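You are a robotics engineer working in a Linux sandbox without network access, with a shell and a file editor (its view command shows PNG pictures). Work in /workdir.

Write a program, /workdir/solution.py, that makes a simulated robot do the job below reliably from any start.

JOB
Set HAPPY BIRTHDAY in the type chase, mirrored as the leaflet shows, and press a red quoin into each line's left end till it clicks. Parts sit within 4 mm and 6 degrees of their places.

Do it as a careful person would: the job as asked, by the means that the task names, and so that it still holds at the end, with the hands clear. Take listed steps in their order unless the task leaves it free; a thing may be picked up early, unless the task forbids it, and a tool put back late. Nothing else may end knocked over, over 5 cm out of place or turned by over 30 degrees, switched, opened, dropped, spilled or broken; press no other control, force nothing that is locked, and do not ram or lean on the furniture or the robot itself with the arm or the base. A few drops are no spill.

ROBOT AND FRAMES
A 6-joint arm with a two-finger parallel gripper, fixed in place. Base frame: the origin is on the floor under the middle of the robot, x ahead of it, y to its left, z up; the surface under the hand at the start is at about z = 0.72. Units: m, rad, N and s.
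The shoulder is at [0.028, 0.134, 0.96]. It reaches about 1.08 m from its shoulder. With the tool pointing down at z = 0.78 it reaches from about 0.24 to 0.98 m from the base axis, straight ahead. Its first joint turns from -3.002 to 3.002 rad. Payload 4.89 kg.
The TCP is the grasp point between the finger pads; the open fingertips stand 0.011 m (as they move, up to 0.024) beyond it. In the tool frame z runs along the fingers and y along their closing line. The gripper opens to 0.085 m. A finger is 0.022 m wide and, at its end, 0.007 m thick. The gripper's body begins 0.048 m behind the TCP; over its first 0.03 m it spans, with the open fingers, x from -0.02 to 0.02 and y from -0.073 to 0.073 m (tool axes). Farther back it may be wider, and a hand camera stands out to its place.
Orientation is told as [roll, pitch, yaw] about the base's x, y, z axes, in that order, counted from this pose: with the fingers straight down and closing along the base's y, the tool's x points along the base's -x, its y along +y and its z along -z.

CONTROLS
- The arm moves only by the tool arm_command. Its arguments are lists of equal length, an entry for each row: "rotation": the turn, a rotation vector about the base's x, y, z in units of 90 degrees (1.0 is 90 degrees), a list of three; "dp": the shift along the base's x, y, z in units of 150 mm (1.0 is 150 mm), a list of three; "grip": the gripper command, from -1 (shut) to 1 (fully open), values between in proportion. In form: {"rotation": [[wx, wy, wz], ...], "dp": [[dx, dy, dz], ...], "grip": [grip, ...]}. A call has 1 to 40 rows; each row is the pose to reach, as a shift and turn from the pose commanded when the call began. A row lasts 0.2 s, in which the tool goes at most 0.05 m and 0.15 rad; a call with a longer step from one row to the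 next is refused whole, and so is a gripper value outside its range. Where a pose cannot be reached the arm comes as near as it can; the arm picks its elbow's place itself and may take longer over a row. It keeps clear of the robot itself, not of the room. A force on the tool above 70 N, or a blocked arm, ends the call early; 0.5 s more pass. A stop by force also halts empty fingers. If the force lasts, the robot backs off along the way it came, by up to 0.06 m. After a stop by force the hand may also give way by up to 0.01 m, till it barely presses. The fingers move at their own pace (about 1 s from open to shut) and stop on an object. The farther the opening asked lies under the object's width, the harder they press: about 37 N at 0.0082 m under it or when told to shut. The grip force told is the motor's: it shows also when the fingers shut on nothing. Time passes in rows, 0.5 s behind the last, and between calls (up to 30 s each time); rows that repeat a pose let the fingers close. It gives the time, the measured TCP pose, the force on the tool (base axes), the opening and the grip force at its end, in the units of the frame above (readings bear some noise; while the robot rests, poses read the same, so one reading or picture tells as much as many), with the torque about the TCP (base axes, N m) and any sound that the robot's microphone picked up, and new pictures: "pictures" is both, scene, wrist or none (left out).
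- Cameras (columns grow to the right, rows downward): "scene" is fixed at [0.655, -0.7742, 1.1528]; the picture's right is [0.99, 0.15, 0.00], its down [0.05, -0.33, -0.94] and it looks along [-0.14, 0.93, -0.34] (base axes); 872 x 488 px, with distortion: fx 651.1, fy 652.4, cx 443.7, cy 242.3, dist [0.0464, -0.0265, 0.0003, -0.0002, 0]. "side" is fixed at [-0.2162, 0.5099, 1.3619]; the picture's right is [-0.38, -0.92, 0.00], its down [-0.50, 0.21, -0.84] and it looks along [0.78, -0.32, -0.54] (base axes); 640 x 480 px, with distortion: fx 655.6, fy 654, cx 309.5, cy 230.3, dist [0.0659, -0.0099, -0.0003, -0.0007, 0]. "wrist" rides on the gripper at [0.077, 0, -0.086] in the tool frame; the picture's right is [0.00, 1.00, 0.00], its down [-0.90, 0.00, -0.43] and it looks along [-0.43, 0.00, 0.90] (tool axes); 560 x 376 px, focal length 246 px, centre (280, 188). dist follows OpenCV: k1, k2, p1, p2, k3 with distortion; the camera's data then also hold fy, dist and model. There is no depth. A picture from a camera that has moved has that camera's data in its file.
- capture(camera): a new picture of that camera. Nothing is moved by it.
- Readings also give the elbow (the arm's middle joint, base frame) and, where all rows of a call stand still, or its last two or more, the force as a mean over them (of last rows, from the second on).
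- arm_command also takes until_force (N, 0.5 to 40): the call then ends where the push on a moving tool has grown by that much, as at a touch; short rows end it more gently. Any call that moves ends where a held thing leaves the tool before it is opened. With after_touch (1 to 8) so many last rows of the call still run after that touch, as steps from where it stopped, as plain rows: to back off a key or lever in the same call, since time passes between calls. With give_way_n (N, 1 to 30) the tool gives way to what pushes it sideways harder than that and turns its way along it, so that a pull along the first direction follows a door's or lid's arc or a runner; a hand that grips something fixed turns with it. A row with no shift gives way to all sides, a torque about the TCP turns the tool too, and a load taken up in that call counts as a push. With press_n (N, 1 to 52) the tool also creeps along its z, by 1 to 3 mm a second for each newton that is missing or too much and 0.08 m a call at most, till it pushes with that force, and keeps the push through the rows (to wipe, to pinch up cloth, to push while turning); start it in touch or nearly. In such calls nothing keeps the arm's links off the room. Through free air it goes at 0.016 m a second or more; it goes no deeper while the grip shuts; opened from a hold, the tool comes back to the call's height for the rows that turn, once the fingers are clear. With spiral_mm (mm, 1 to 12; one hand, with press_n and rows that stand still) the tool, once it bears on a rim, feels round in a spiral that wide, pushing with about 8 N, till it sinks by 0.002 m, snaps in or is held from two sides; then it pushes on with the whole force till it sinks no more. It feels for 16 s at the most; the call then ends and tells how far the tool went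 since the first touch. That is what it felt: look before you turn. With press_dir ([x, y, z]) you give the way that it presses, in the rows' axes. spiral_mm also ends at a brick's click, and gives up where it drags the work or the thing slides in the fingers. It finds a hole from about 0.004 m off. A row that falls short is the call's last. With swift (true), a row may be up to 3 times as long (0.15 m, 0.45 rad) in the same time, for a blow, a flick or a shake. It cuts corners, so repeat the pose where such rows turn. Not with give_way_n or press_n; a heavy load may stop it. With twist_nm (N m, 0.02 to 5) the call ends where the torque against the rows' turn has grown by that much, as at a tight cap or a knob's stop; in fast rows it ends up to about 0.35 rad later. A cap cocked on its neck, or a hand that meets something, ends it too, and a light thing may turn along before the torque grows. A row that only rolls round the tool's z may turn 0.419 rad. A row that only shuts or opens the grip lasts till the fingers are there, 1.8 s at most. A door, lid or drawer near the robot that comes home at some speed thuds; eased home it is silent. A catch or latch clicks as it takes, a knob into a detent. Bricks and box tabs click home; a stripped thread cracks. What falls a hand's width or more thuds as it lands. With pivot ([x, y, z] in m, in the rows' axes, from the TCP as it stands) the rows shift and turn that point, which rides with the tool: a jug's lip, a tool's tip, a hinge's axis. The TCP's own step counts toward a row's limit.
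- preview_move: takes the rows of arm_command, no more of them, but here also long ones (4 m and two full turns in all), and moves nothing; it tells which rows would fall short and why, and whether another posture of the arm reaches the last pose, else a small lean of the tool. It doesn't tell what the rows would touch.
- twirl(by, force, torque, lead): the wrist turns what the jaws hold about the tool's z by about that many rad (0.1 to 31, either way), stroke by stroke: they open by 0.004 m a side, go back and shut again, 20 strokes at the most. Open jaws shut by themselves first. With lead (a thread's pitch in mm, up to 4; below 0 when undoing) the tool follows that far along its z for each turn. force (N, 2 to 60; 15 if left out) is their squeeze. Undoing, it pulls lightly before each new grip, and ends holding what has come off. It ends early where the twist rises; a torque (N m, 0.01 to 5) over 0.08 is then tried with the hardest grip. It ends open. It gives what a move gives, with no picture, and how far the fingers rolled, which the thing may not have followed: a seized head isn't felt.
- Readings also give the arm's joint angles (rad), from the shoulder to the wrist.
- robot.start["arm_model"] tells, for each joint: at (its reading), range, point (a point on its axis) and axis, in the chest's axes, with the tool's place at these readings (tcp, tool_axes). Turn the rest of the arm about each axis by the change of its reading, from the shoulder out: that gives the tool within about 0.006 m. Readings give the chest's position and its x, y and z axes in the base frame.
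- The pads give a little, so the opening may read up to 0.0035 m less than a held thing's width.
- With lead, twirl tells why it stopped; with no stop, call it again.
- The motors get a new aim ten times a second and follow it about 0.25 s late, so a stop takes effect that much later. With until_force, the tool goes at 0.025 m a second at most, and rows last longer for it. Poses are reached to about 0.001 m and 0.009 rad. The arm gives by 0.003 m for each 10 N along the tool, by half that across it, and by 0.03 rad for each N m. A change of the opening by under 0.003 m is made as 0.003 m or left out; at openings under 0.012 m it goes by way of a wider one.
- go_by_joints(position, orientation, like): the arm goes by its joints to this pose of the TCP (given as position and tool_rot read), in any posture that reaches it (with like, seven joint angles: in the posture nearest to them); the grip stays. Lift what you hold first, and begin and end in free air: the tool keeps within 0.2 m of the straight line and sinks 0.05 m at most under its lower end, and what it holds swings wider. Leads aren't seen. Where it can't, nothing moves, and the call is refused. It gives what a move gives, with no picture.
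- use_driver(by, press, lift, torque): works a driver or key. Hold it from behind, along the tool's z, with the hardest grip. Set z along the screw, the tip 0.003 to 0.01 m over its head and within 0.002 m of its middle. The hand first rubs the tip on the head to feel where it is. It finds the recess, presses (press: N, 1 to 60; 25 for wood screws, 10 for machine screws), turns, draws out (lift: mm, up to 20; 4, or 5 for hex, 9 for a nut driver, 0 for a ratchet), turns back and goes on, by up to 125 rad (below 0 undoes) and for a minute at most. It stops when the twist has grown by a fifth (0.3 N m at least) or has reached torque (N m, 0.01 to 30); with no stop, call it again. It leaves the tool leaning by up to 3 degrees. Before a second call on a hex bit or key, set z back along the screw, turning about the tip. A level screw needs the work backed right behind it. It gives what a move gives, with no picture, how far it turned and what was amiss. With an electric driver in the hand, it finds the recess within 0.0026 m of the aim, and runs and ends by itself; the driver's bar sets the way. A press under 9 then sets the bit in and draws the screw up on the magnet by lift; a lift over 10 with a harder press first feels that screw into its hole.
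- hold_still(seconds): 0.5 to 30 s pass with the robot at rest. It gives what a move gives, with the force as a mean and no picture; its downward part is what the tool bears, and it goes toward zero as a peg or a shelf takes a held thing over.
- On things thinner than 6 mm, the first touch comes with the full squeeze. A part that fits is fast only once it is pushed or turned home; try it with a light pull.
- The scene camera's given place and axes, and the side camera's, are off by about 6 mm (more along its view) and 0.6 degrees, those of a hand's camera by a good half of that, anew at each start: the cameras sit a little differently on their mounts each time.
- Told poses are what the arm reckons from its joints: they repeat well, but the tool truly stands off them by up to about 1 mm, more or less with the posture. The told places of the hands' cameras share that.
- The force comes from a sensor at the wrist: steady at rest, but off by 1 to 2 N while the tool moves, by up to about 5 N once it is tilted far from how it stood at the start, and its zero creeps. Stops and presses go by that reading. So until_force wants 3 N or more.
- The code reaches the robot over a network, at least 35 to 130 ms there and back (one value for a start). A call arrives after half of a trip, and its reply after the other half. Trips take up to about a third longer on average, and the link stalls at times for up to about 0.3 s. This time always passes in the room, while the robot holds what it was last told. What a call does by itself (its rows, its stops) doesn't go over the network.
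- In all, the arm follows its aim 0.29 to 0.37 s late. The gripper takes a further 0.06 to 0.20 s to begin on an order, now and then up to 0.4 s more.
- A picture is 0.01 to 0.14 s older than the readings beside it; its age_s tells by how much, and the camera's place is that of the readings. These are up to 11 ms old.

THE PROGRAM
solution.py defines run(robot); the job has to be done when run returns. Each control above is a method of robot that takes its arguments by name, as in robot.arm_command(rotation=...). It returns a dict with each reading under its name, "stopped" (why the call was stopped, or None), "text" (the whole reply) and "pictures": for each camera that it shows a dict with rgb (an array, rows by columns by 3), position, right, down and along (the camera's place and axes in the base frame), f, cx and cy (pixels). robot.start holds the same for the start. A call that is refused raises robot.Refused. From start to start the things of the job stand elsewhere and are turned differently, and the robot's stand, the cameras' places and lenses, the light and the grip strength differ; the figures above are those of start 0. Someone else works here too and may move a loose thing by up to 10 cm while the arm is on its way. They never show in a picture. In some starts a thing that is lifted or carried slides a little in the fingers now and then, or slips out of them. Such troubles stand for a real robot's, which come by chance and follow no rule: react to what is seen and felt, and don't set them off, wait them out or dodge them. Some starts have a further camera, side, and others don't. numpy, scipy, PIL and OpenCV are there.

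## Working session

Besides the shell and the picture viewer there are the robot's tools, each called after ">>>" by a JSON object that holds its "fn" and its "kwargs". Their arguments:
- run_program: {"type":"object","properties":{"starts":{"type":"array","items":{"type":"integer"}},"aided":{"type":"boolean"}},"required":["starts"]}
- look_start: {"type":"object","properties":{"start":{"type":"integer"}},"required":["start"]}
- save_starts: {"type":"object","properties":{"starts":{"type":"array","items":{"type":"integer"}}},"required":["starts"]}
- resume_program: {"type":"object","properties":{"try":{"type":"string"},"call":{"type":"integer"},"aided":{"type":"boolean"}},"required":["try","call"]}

Start 0 reads:
clock: 0.0
position: [0.4681, 0.2364, 0.9752]
tool_rot: [0.0, 0.0, 0.0]
wrist_force: [0.0, 0.0, 0.0]
torque: [0.0, 0.0, 0.0]
width: 0.0852
grasp_force: 0.1
joint angles: [0.237, -0.005, 0.0, 2.019, 2.012, 1.571, 0.237]
elbow: [0.056, 0.0059, 1.3851]
chest position: [0.0, -0.0002, 0.96]
chest axes: [[1.0, 0.0, 0.0], [0.0, 1.0, 0.0], [0.0, 0.0, 1.0]]
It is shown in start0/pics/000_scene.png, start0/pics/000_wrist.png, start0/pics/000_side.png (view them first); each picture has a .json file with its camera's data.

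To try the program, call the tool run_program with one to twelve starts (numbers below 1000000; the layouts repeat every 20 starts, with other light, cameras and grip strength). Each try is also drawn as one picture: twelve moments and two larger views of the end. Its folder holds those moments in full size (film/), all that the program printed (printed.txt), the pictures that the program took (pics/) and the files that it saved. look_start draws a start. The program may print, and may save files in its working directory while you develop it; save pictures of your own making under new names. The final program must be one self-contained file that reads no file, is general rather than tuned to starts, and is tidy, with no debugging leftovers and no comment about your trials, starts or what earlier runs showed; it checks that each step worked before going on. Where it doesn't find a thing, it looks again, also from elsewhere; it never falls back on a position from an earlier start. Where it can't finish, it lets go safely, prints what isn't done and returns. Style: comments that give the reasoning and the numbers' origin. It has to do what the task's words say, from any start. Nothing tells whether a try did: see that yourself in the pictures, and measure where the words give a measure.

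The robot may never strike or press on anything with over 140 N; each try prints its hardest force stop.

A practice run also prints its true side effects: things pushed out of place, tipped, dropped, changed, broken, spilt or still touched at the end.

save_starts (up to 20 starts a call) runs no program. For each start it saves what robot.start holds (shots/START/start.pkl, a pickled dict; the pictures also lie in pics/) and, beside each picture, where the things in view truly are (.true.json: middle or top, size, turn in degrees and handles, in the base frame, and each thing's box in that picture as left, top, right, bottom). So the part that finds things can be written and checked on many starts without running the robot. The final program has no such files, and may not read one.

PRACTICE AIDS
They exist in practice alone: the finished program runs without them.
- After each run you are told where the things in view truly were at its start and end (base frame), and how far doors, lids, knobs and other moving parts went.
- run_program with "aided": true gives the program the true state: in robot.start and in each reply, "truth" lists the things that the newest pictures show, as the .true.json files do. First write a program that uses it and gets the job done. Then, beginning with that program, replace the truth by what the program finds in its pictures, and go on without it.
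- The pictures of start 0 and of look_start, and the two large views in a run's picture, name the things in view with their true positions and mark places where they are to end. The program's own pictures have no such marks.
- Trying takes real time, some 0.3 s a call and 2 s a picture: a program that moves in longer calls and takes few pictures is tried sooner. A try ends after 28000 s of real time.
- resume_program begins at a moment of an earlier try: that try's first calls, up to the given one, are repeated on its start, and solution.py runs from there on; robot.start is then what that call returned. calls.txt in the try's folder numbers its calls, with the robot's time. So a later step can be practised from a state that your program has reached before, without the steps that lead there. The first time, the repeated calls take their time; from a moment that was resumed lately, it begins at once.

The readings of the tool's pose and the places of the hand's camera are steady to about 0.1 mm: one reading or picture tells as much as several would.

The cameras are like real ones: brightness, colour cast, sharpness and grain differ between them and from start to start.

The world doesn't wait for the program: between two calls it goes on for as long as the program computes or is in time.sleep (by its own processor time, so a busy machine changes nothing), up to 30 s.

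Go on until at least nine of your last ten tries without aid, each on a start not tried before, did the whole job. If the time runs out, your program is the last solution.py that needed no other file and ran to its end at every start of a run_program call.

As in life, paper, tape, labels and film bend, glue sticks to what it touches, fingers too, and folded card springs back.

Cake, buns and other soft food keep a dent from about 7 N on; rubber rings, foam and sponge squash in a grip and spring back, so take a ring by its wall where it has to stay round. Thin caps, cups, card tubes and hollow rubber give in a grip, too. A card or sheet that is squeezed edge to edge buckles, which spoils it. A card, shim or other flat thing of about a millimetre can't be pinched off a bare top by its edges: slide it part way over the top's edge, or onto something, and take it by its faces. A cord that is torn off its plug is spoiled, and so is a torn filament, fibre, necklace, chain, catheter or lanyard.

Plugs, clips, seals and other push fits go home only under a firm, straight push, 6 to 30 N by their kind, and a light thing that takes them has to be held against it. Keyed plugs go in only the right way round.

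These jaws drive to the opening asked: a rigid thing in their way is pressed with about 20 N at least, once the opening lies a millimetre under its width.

```bash
cd /workdir; ls -laR . | head -50; cat start0/pics/*.json; nproc; free -g; python3 -c "import cv2, scipy, numpy; print(cv2.__version__, scipy.__version__, numpy.__version__)"
```

```text
.:
total 16
drwxr-xr-x  4 agent agent 4096 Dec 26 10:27 .
drwxr-xr-x 22 root  root  4096 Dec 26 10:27 ..
drwxr-xr-x  2 agent agent 4096 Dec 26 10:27 pics
drwxr-xr-x  3 agent agent 4096 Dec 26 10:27 start0

./pics:
total 8
drwxr-xr-x 2 agent agent 4096 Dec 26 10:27 .
drwxr-xr-x 4 agent agent 4096 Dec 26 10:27 ..

./start0:
total 12
drwxr-xr-x 3 agent agent 4096 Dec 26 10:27 .
drwxr-xr-x 4 agent agent 4096 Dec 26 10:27 ..
drwxr-xr-x 2 agent agent 4096 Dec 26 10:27 pics

./start0/pics:
total 1472
drwxr-xr-x 2 agent agent   4096 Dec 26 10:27 .
drwxr-xr-x 3 agent agent   4096 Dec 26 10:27 ..
-rw-r--r-- 1 agent agent    276 Jan  1  1970 000_scene.json
-rw-r--r-- 1 agent agent 675664 Jan  1  1970 000_scene.png
-rw-r--r-- 1 agent agent    280 Jan  1  1970 000_side.json
-rw-r--r-- 1 agent agent 463852 Jan  1  1970 000_side.png
-rw-r--r-- 1 agent agent    194 Jan  1  1970 000_wrist.json
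-rw-r--r-- 1 agent agent 343176 Jan  1  1970 000_wrist.png
{"position": [0.655, -0.7742, 1.1528], "right": [0.9883, 0.1524, 0.0], "down": [0.0512, -0.3323, -0.9418], "along": [-0.1435, 0.9308, -0.3363], "f": 651.1, "cx": 443.7, "cy": 242.3, "fy": 652.4, "dist": [0.0464, -0.0265, 0.0003, -0.0002, 0], "model": "radial", "age_s": 0.048}{"position": [-0.2162, 0.5099, 1.3619], "right": [-0.3822, -0.9241, 0.0], "down": [-0.5022, 0.2077, -0.8395], "along": [0.7757, -0.3209, -0.5434], "f": 655.6, "cx": 309.5, "cy": 230.3, "fy": 654.0, "dist": [0.0659, -0.0099, -0.0003, -0.0007, 0], "model": "radial", "age_s": 0.082}{"position": [0.3908, 0.2368, 1.0613], "right": [0.0013, 1.0, -0.0], "down": [0.9026, -0.0013, 0.4306], "along": [0.4306, -0.0007, -0.9026], "f": 246.5, "cx": 280.0, "cy": 188.0, "age_s": 0.042}2
               total        used        free      shared  buff/cache   available
Mem:               3           0           3           0           0           3
Swap:              0           0           0
4.12.0 1.16.1 2.3.5
```

View /workdir/start0/pics/000_scene.png

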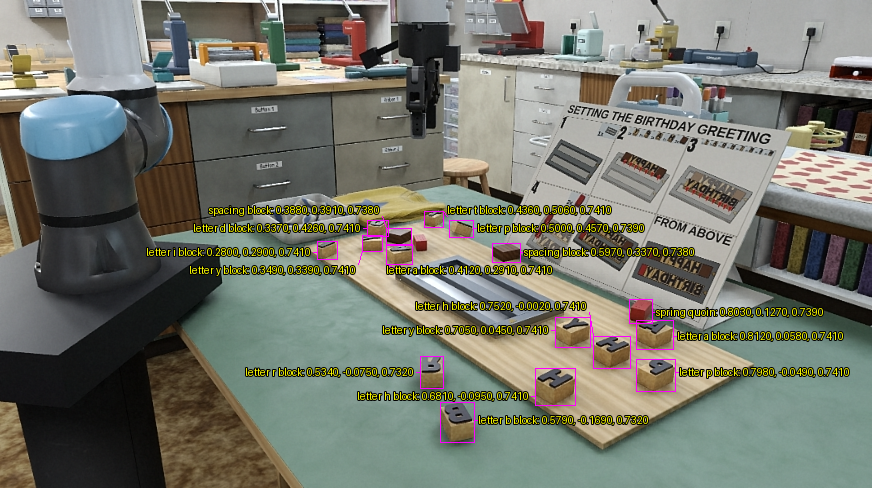

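View /workdir/start0/pics/000_wrist.png

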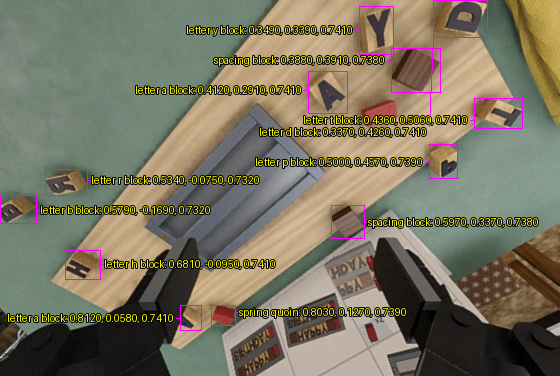

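View /workdir/start0/pics/000_side.png

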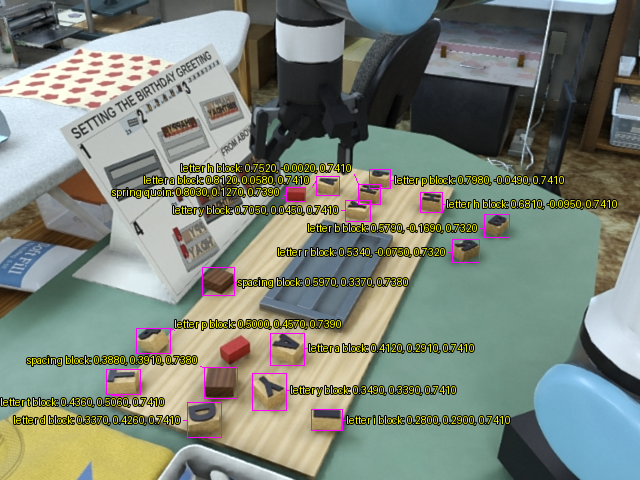

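>>> {"fn": "save_starts", "kwargs": {"starts": [0,1,2,3,4,5,6,7,8,9,10,11,12,13,14,15,16,17,18,19]}}

```text
shots/0: start.pkl, pics/000_scene.true.json, pics/000_wrist.true.json, pics/000_side.true.json
shots/1: start.pkl, pics/000_scene.true.json, pics/000_wrist.true.json, pics/000_side.true.json
shots/2: start.pkl, pics/000_scene.true.json, pics/000_wrist.true.json, pics/000_side.true.json
shots/3: start.pkl, pics/000_scene.true.json, pics/000_wrist.true.json, pics/000_side.true.json
shots/4: start.pkl, pics/000_scene.true.json, pics/000_wrist.true.json, pics/000_side.true.json
shots/5: start.pkl, pics/000_scene.true.json, pics/000_wrist.true.json, pics/000_side.true.json
shots/6: start.pkl, pics/000_scene.true.json, pics/000_wrist.true.json, pics/000_side.true.json
shots/7: start.pkl, pics/000_scene.true.json, pics/000_wrist.true.json, pics/000_side.true.json
shots/8: start.pkl, pics/000_scene.true.json, pics/000_wrist.true.json, pics/000_side.true.json
shots/9: start.pkl, pics/000_scene.true.json, pics/000_wrist.true.json, pics/000_side.true.json
shots/10: start.pkl, pics/000_scene.true.json, pics/000_wrist.true.json, pics/000_side.true.json
shots/11: start.pkl, pics/000_scene.true.json, pics/000_wrist.true.json, pics/000_side.true.json
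shots/12: start.pkl, pics/000_scene.true.json, pics/000_wrist.true.json, pics/000_side.true.json
shots/13: start.pkl, pics/000_scene.true.json, pics/000_wrist.true.json, pics/000_side.true.json
shots/14: start.pkl, pics/000_scene.true.json, pics/000_wrist.true.json, pics/000_side.true.json
shots/15: start.pkl, pics/000_scene.true.json, pics/000_wrist.true.json, pics/000_side.true.json
shots/16: start.pkl, pics/000_scene.true.json, pics/000_wrist.true.json, pics/000_side.true.json
shots/17: start.pkl, pics/000_scene.true.json, pics/000_wrist.true.json, pics/000_side.true.json
shots/18: start.pkl, pics/000_scene.true.json, pics/000_wrist.true.json, pics/000_side.true.json
shots/19: start.pkl, pics/000_scene.true.json, pics/000_wrist.true.json, pics/000_side.true.json
```

>>> {"fn": "look_start", "kwargs": {"start": 1}}

```text
clock: 0.0
position: [0.0975, 0.5228, 0.9932]
tool_rot: [0.0, 0.0, 0.0]
wrist_force: [0.0, 0.0, 0.0]
torque: [0.0, 0.0, 0.0]
width: 0.0852
grasp_force: 0.0
joint angles: [1.241, 0.103, 0.0, 1.855, 1.957, 1.571, 1.241]
elbow: [0.0671, 0.0428, 1.3828]
chest position: [-0.0001, -0.0001, 0.9602]
chest axes: [[1.0, -0.0002, 0.0], [0.0002, 1.0, 0.0], [0.0, 0.0, 1.0]]
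pictures: runs/002_start1/pics/000_scene.png, runs/002_start1/pics/000_wrist.png, runs/002_start1/pics/000_side.png
```

```bash
cd /workdir; ls -R shots/0 runs; cat shots/0/pics/000_scene.true.json; echo; python3 -c "
import pickle
d=pickle.load(open('shots/0/start.pkl','rb'))
for k,v in d.items():
    if k=='pictures':
        for c,p in v.items(): print(c,{a:(b.shape if a=='rgb' else b) for a,b in p.items()})
    else: print(k,v)
"
```

```text
runs:
002_start1

runs/002_start1:
pics

runs/002_start1/pics:
000_scene.json
000_scene.png
000_side.json
000_side.png
000_wrist.json
000_wrist.png

shots/0:
pics
start.pkl

shots/0/pics:
000_scene.json
000_scene.png
000_scene.true.json
000_side.json
000_side.png
000_side.true.json
000_wrist.json
000_wrist.png
000_wrist.true.json
{"time_s": 0.0, "things": [{"name": "spacing block", "centre": [0.388, 0.391, 0.738], "size": [0.033, 0.036, 0.019], "yaw": -23.0, "tilt": 0, "foot_top_z": [0.729, 0.748], "box": [386, 228, 411, 245]}, {"name": "letter h block", "centre": [0.752, -0.002, 0.741], "size": [0.028, 0.036, 0.023], "yaw": -45.0, "tilt": 0, "foot_top_z": [0.729, 0.752], "box": [593, 336, 630, 368]}, {"name": "letter a block", "centre": [0.412, 0.291, 0.741], "size": [0.03, 0.036, 0.023], "yaw": 130.0, "tilt": 0, "foot_top_z": [0.729, 0.752], "box": [386, 244, 412, 264]}, {"name": "letter p block", "centre": [0.798, -0.049, 0.741], "size": [0.024, 0.036, 0.023], "yaw": -45.0, "tilt": 0, "foot_top_z": [0.729, 0.752], "box": [636, 359, 675, 391]}, {"name": "letter p block", "centre": [0.5, 0.457, 0.739], "size": [0.024, 0.036, 0.023], "yaw": -57.0, "tilt": 25, "foot_top_z": [0.72, 0.758], "box": [449, 220, 473, 237]}, {"name": "letter y block", "centre": [0.705, 0.045, 0.741], "size": [0.027, 0.036, 0.023], "yaw": -45.0, "tilt":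 0, "foot_top_z": [0.729, 0.752], "box": [555, 317, 590, 347]}, {"name": "spacing block", "centre": [0.597, 0.337, 0.738], "size": [0.033, 0.036, 0.019], "yaw": -52.0, "tilt": 0, "foot_top_z": [0.729, 0.748], "box": [492, 243, 520, 262]}, {"name": "letter b block", "centre": [0.579, -0.169, 0.732], "size": [0.026, 0.036, 0.023], "yaw": 27.0, "tilt": 0, "foot_top_z": [0.72, 0.743], "box": [440, 402, 474, 442]}, {"name": "letter i block", "centre": [0.28, 0.29, 0.741], "size": [0.013, 0.036, 0.023], "yaw": -25.0, "tilt": 0, "foot_top_z": [0.729, 0.752], "box": [317, 241, 337, 259]}, {"name": "letter r block", "centre": [0.534, -0.075, 0.732], "size": [0.026, 0.036, 0.023], "yaw": -169.0, "tilt": 0, "foot_top_z": [0.72, 0.743], "box": [420, 356, 443, 388]}, {"name": "letter t block", "centre": [0.436, 0.506, 0.741], "size": [0.024, 0.036, 0.023], "yaw": -18.0, "tilt": 0, "foot_top_z": [0.729, 0.752], "box": [424, 211, 443, 227]}, {"name": "letter h block", "centre": [0.681, -0.095, 0.741], "size": [0.028, 0.036, 0.023], "yaw": 140.0, "tilt": 0, "foot_top_z": [0.729, 0.752], "box": [535, 368, 575, 405]}, {"name": "letter d block", "centre": [0.337, 0.426, 0.741], "size": [0.028, 0.036, 0.023], "yaw": -9.0, "tilt": 0, "foot_top_z": [0.729, 0.752], "box": [367, 220, 388, 236]}, {"name": "letter a block", "centre": [0.812, 0.058, 0.741], "size": [0.03, 0.036, 0.023], "yaw": -45.0, "tilt": 0, "foot_top_z": [0.729, 0.752], "box": [636, 320, 673, 349]}, {"name": "letter y block", "centre": [0.349, 0.339, 0.741], "size": [0.027, 0.036, 0.023], "yaw": 106.0, "tilt": 0, "foot_top_z": [0.729, 0.752], "box": [362, 235, 382, 251]}, {"name": "spring quoin", "centre": [0.803, 0.127, 0.739], "size": [0.02, 0.036, 0.021], "yaw": -24.0, "tilt": 0, "foot_top_z": [0.729, 0.75], "box": [629, 299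, 652, 323]}]}
stopped None
text clock: 0.0
position: [0.4681, 0.2364, 0.9752]
tool_rot: [0.0, 0.0, 0.0]
wrist_force: [0.0, 0.0, 0.0]
torque: [0.0, 0.0, 0.0]
width: 0.0852
grasp_force: 0.1
joint angles: [0.237, -0.005, 0.0, 2.019, 2.012, 1.571, 0.237]
elbow: [0.056, 0.0059, 1.3851]
chest position: [0.0, -0.0002, 0.96]
chest axes: [[1.0, 0.0, 0.0], [0.0, 1.0, 0.0], [0.0, 0.0, 1.0]]
clock 0.0
position [0.4681, 0.2364, 0.9752]
tool_rot [0.0, 0.0, 0.0]
wrist_force [0.0, 0.0, 0.0]
torque [0.0, 0.0, 0.0]
width 0.0852
grasp_force 0.1
joint angles [0.237, -0.005, 0.0, 2.019, 2.012, 1.571, 0.237]
elbow [0.056, 0.0059, 1.3851]
chest position [0.0, -0.0002, 0.96]
chest axes [[1.0, 0.0, 0.0], [0.0, 1.0, 0.0], [0.0, 0.0, 1.0]]
scene {'position': array([ 0.655 , -0.7742,  1.1528]), 'right': array([0.9883, 0.1524, 0.    ]), 'down': array([ 0.0512, -0.3323, -0.9418]), 'along': array([-0.1435,  0.9308, -0.3363]), 'f': 651.1, 'cx': 443.7, 'cy': 242.3, 'fy': 652.4, 'dist': array([ 0.0464, -0.0265,  0.0003, -0.0002,  0.    ]), 'model': 'radial', 'age_s': 0.048, 'rgb': (488, 872, 3)}
wrist {'position': array([0.3908, 0.2368, 1.0613]), 'right': array([ 0.0013,  1.    , -0.    ]), 'down': array([ 0.9026, -0.0013,  0.4306]), 'along': array([ 4.306e-01, -7.000e-04, -9.026e-01]), 'f': 246.5, 'cx': 280.0, 'cy': 188.0, 'age_s': 0.042, 'rgb': (376, 560, 3)}
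side {'position': array([-0.2162,  0.5099,  1.3619]), 'right': array([-0.3822, -0.9241,  0.    ]), 'down': array([-0.5022,  0.2077, -0.8395]), 'along': array([ 0.7757, -0.3209, -0.5434]), 'f': 655.6, 'cx': 309.5, 'cy': 230.3, 'fy': 654.0, 'dist': array([ 0.0659, -0.0099, -0.0003, -0.0007,  0.    ]), 'model': 'radial', 'age_s': 0.082, 'rgb': (480, 640, 3)}
arm_model {'at': [0.23702, -0.00559, 0.0, 2.01865, 2.01324, 1.57097, 0.23789], 'range': [[-2.96706, 2.96706], [-1.65806, 1.95477], [0.0, 0.0], [0.03491, 2.86234], [-1.15192, 4.76475], [-2.96706, 2.96706], [-3.05433, 3.05433]], 'point': [[0.06, 0.0, 0.0], [0.0276, 0.1341, 0.0], [0.0276, 0.1341, 0.0], [0.0561, 0.0063, 0.425], [0.4004, 0.0894, 0.2572], [0.3706, 0.2129, 0.2572], [0.4678, 0.2363, 0.1572]], 'axis': [[0.0, 0.0, 1.0], [-0.2348, 0.972, 0.0], [0.0, 0.0, 0.0], [-0.2348, 0.972, 0.0], [0.2348, -0.972, 0.0], [-0.9721, -0.2348, 0.0], [0.0001, -0.0002, -1.0]], 'slides': [False, False, False, False, False, False, False], 'tcp': [0.4678, 0.2363, 0.0151], 'tool_axes': [[-1.0, 0.0008, -0.0001], [0.0008, 1.0, -0.0002], [0.0001, -0.0002, -1.0]]}
```

View /workdir/runs/002_start1/pics/000_scene.png

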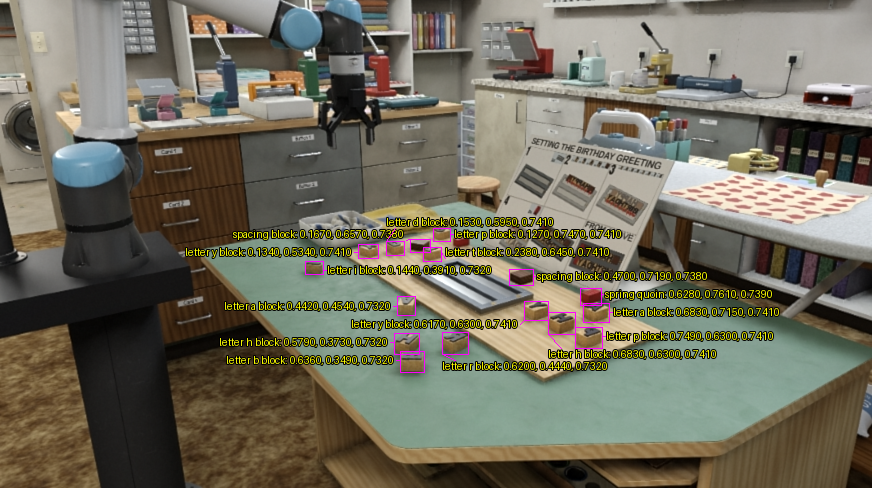

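View /workdir/runs/002_start1/pics/000_wrist.png

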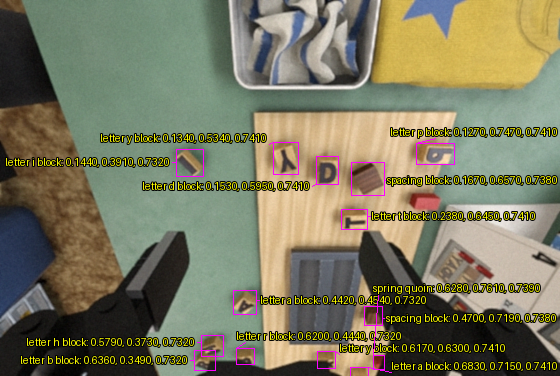

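```bash
cd /workdir; mkdir -p w; cat > w/mont.py <<'E'
import pickle,cv2,numpy as np,json
D=[pickle.load(open(f'shots/{i}/start.pkl','rb')) for i in range(20)]
im=D[0]['pictures']['scene']['rgb'][90:340,500:800]
cv2.imwrite('w/leaf.png',cv2.resize(im,None,fx=4,fy=4,interpolation=cv2.INTER_CUBIC)[...,::-1])
for k in range(2):
    rows=[np.hstack([D[k*10+r*3+c]['pictures']['wrist']['rgb'] if r*3+c<10 else np.zeros((376,560,3),np.uint8) for c in range(3)]) for r in range(4)]
    cv2.imwrite(f'w/wr{k}.png',np.vstack(rows)[...,::-1])
    rows=[np.hstack([D[k*10+r*2+c]['pictures']['scene']['rgb'] for c in range(2)]) for r in range(5)]
    cv2.imwrite(f'w/sc{k}.png',np.vstack(rows)[...,::-1])
for i,d in enumerate(D):
    print(i,d['position'],d['tool_rot'],d['joint angles'],list(d['pictures']),d['pictures']['wrist']['f'],d['pictures']['wrist']['rgb'].shape,d['pictures']['scene']['position'],d['pictures']['scene']['f'], d['chest position'])
E
python3 w/mont.py
```

```text
0 [0.4681, 0.2364, 0.9752] [0.0, 0.0, 0.0] [0.237, -0.005, 0.0, 2.019, 2.012, 1.571, 0.237] ['scene', 'wrist', 'side'] 246.5 (376, 560, 3) [ 0.655  -0.7742  1.1528] 651.1 [0.0, -0.0002, 0.96]
1 [0.0975, 0.5228, 0.9932] [0.0, 0.0, 0.0] [1.241, 0.103, 0.0, 1.855, 1.957, 1.571, 1.241] ['scene', 'wrist', 'side'] 246.5 (376, 560, 3) [ 1.4445 -0.1279  1.241 ] 651.1 [-0.0001, -0.0001, 0.9602]
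2 [0.2992, 0.4272, 1.0111] [-0.002, 0.0, -0.002] [0.784, 0.005, 0.0, 1.908, 1.913, 1.573, 0.785] ['scene', 'wrist', 'side'] 246.5 (376, 560, 3) [1.4636 0.1351 1.2662] 651.1 [0.0002, -0.0001, 0.96]
3 [0.3911, 0.4634, 0.9696] [0.0, 0.0, 0.0] [0.712, 0.23, 0.0, 1.766, 1.997, 1.571, 0.712] ['scene', 'wrist', 'side'] 246.5 (376, 560, 3) [ 0.8161 -1.0662  1.2432] 651.1 [-0.0, 0.0001, 0.9599]
4 [0.5319, 0.1763, 1.0725] [0.0, 0.0, 0.0] [0.089, 0.0, 0.0, 1.751, 1.751, 1.571, 0.089] ['scene', 'wrist', 'side'] 246.5 (376, 560, 3) [-0.362   0.191   1.2544] 651.1 [-0.0002, -0.0, 0.9601]
5 [0.0411, 0.499, 0.9875] [-0.002, -0.002, 0.003] [1.339, 0.051, 0.0, 1.927, 1.976, 1.573, 1.333] ['scene', 'wrist', 'side'] 246.5 (376, 560, 3) [ 1.1263 -0.1514  1.1634] 651.1 [0.0001, 0.0, 0.9598]
6 [0.2031, 0.4356, 1.0006] [0.0, 0.0, 0.0] [0.956, -0.065, 0.0, 2.004, 1.941, 1.569, 0.956] ['scene', 'wrist', 'side'] 246.5 (376, 560, 3) [1.1592 0.1156 1.1876] 617.2 [-0.0001, -0.0001, 0.96]
7 [0.5112, 0.0499, 0.968] [0.0, 0.0, 0.0] [-0.19, -0.04, 0.0, 2.073, 2.033, 1.571, -0.188] ['scene', 'wrist', 'side'] 246.5 (376, 560, 3) [ 1.2847 -0.0403  1.0574] 651.1 [-0.0, 0.0, 0.9599]
8 [0.4898, 0.4026, 1.0669] [0.0, 0.0, 0.0] [0.524, 0.208, 0.0, 1.536, 1.742, 1.571, 0.524] ['scene', 'wrist', 'side'] 246.5 (376, 560, 3) [ 1.0619 -0.2117  1.1487] 651.1 [0.0001, -0.0001, 0.9602]
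9 [0.5343, 0.3214, 1.0566] [0.0, 0.0, 0.0] [0.36, 0.173, 0.0, 1.604, 1.777, 1.571, 0.36] ['scene', 'wrist', 'side'] 246.5 (376, 560, 3) [1.2618 0.1289 1.1388] 651.1 [0.0002, 0.0001, 0.96]
10 [0.2084, 0.3834, 0.9815] [0.0, 0.0, 0.002] [0.869, -0.169, 0.0, 2.147, 1.979, 1.571, 0.869] ['scene', 'wrist', 'side'] 246.5 (376, 560, 3) [-0.467   0.3445  1.2602] 585.7 [-0.0002, -0.0, 0.9599]
11 [0.5094, 0.234, 0.9775] [0.0, -0.002, 0.0] [0.213, 0.077, 0.0, 1.927, 2.004, 1.571, 0.211] ['scene', 'wrist', 'side'] 246.5 (376, 560, 3) [ 1.0079 -0.5373  1.2147] 622.1 [0.0, -0.0, 0.96]
12 [0.4235, 0.4516, 1.0117] [0.0, 0.0, 0.0] [0.66, 0.216, 0.0, 1.669, 1.885, 1.571, 0.66] ['scene', 'wrist', 'side'] 246.5 (376, 560, 3) [ 1.1231 -0.102   1.0778] 651.1 [0.0002, 0.0, 0.96]
13 [0.2772, 0.4947, 0.9718] [0.0, 0.002, 0.0] [0.906, 0.162, 0.0, 1.845, 2.007, 1.571, 0.906] ['scene', 'wrist', 'side'] 246.5 (376, 560, 3) [ 0.9563 -0.0812  1.2341] 651.1 [-0.0, 0.0, 0.96]
14 [0.1552, 0.572, 0.994] [0.0, 0.0, 0.0] [1.173, 0.23, 0.0, 1.7, 1.93, 1.571, 1.173] ['scene', 'wrist', 'side'] 246.5 (376, 560, 3) [1.0208 0.0237 1.2296] 614.4 [-0.0001, 0.0002, 0.96]
15 [0.1724, 0.5579, 0.997] [0.0, 0.002, 0.002] [1.134, 0.202, 0.0, 1.726, 1.929, 1.569, 1.133] ['scene', 'wrist', 'side'] 246.5 (376, 560, 3) [1.2181 0.268  1.2656] 601.4 [0.0, 0.0, 0.9602]
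16 [0.6067, -0.1072, 0.9937] [0.0, 0.0, 0.0] [-0.436, 0.178, 0.0, 1.765, 1.943, 1.571, -0.436] ['scene', 'wrist', 'side'] 246.5 (376, 560, 3) [-0.1812  0.5424  1.2268] 632.6 [-0.0, -0.0001, 0.9599]
17 [0.0883, 0.5027, 1.0323] [-0.002, 0.002, 0.0] [1.244, 0.021, 0.0, 1.834, 1.855, 1.571, 1.246] ['scene', 'wrist', 'side'] 246.5 (376, 560, 3) [-0.6434  0.1068  1.3515] 651.1 [0.0001, 0.0, 0.96]
18 [0.0608, 0.4956, 1.047] [0.0, 0.0, 0.0] [1.295, -0.007, 0.0, 1.824, 1.817, 1.571, 1.295] ['scene', 'wrist', 'side'] 246.5 (376, 560, 3) [1.5644 0.1566 1.125 ] 651.1 [0.0001, 0.0001, 0.96]
19 [0.3362, 0.3199, 1.0167] [0.0, 0.002, 0.0] [0.536, -0.171, 0.0, 2.053, 1.881, 1.571, 0.538] ['scene', 'wrist', 'side'] 246.5 (376, 560, 3) [1.2594 0.1404 1.1714] 613.7 [-0.0, -0.0, 0.9601]
```

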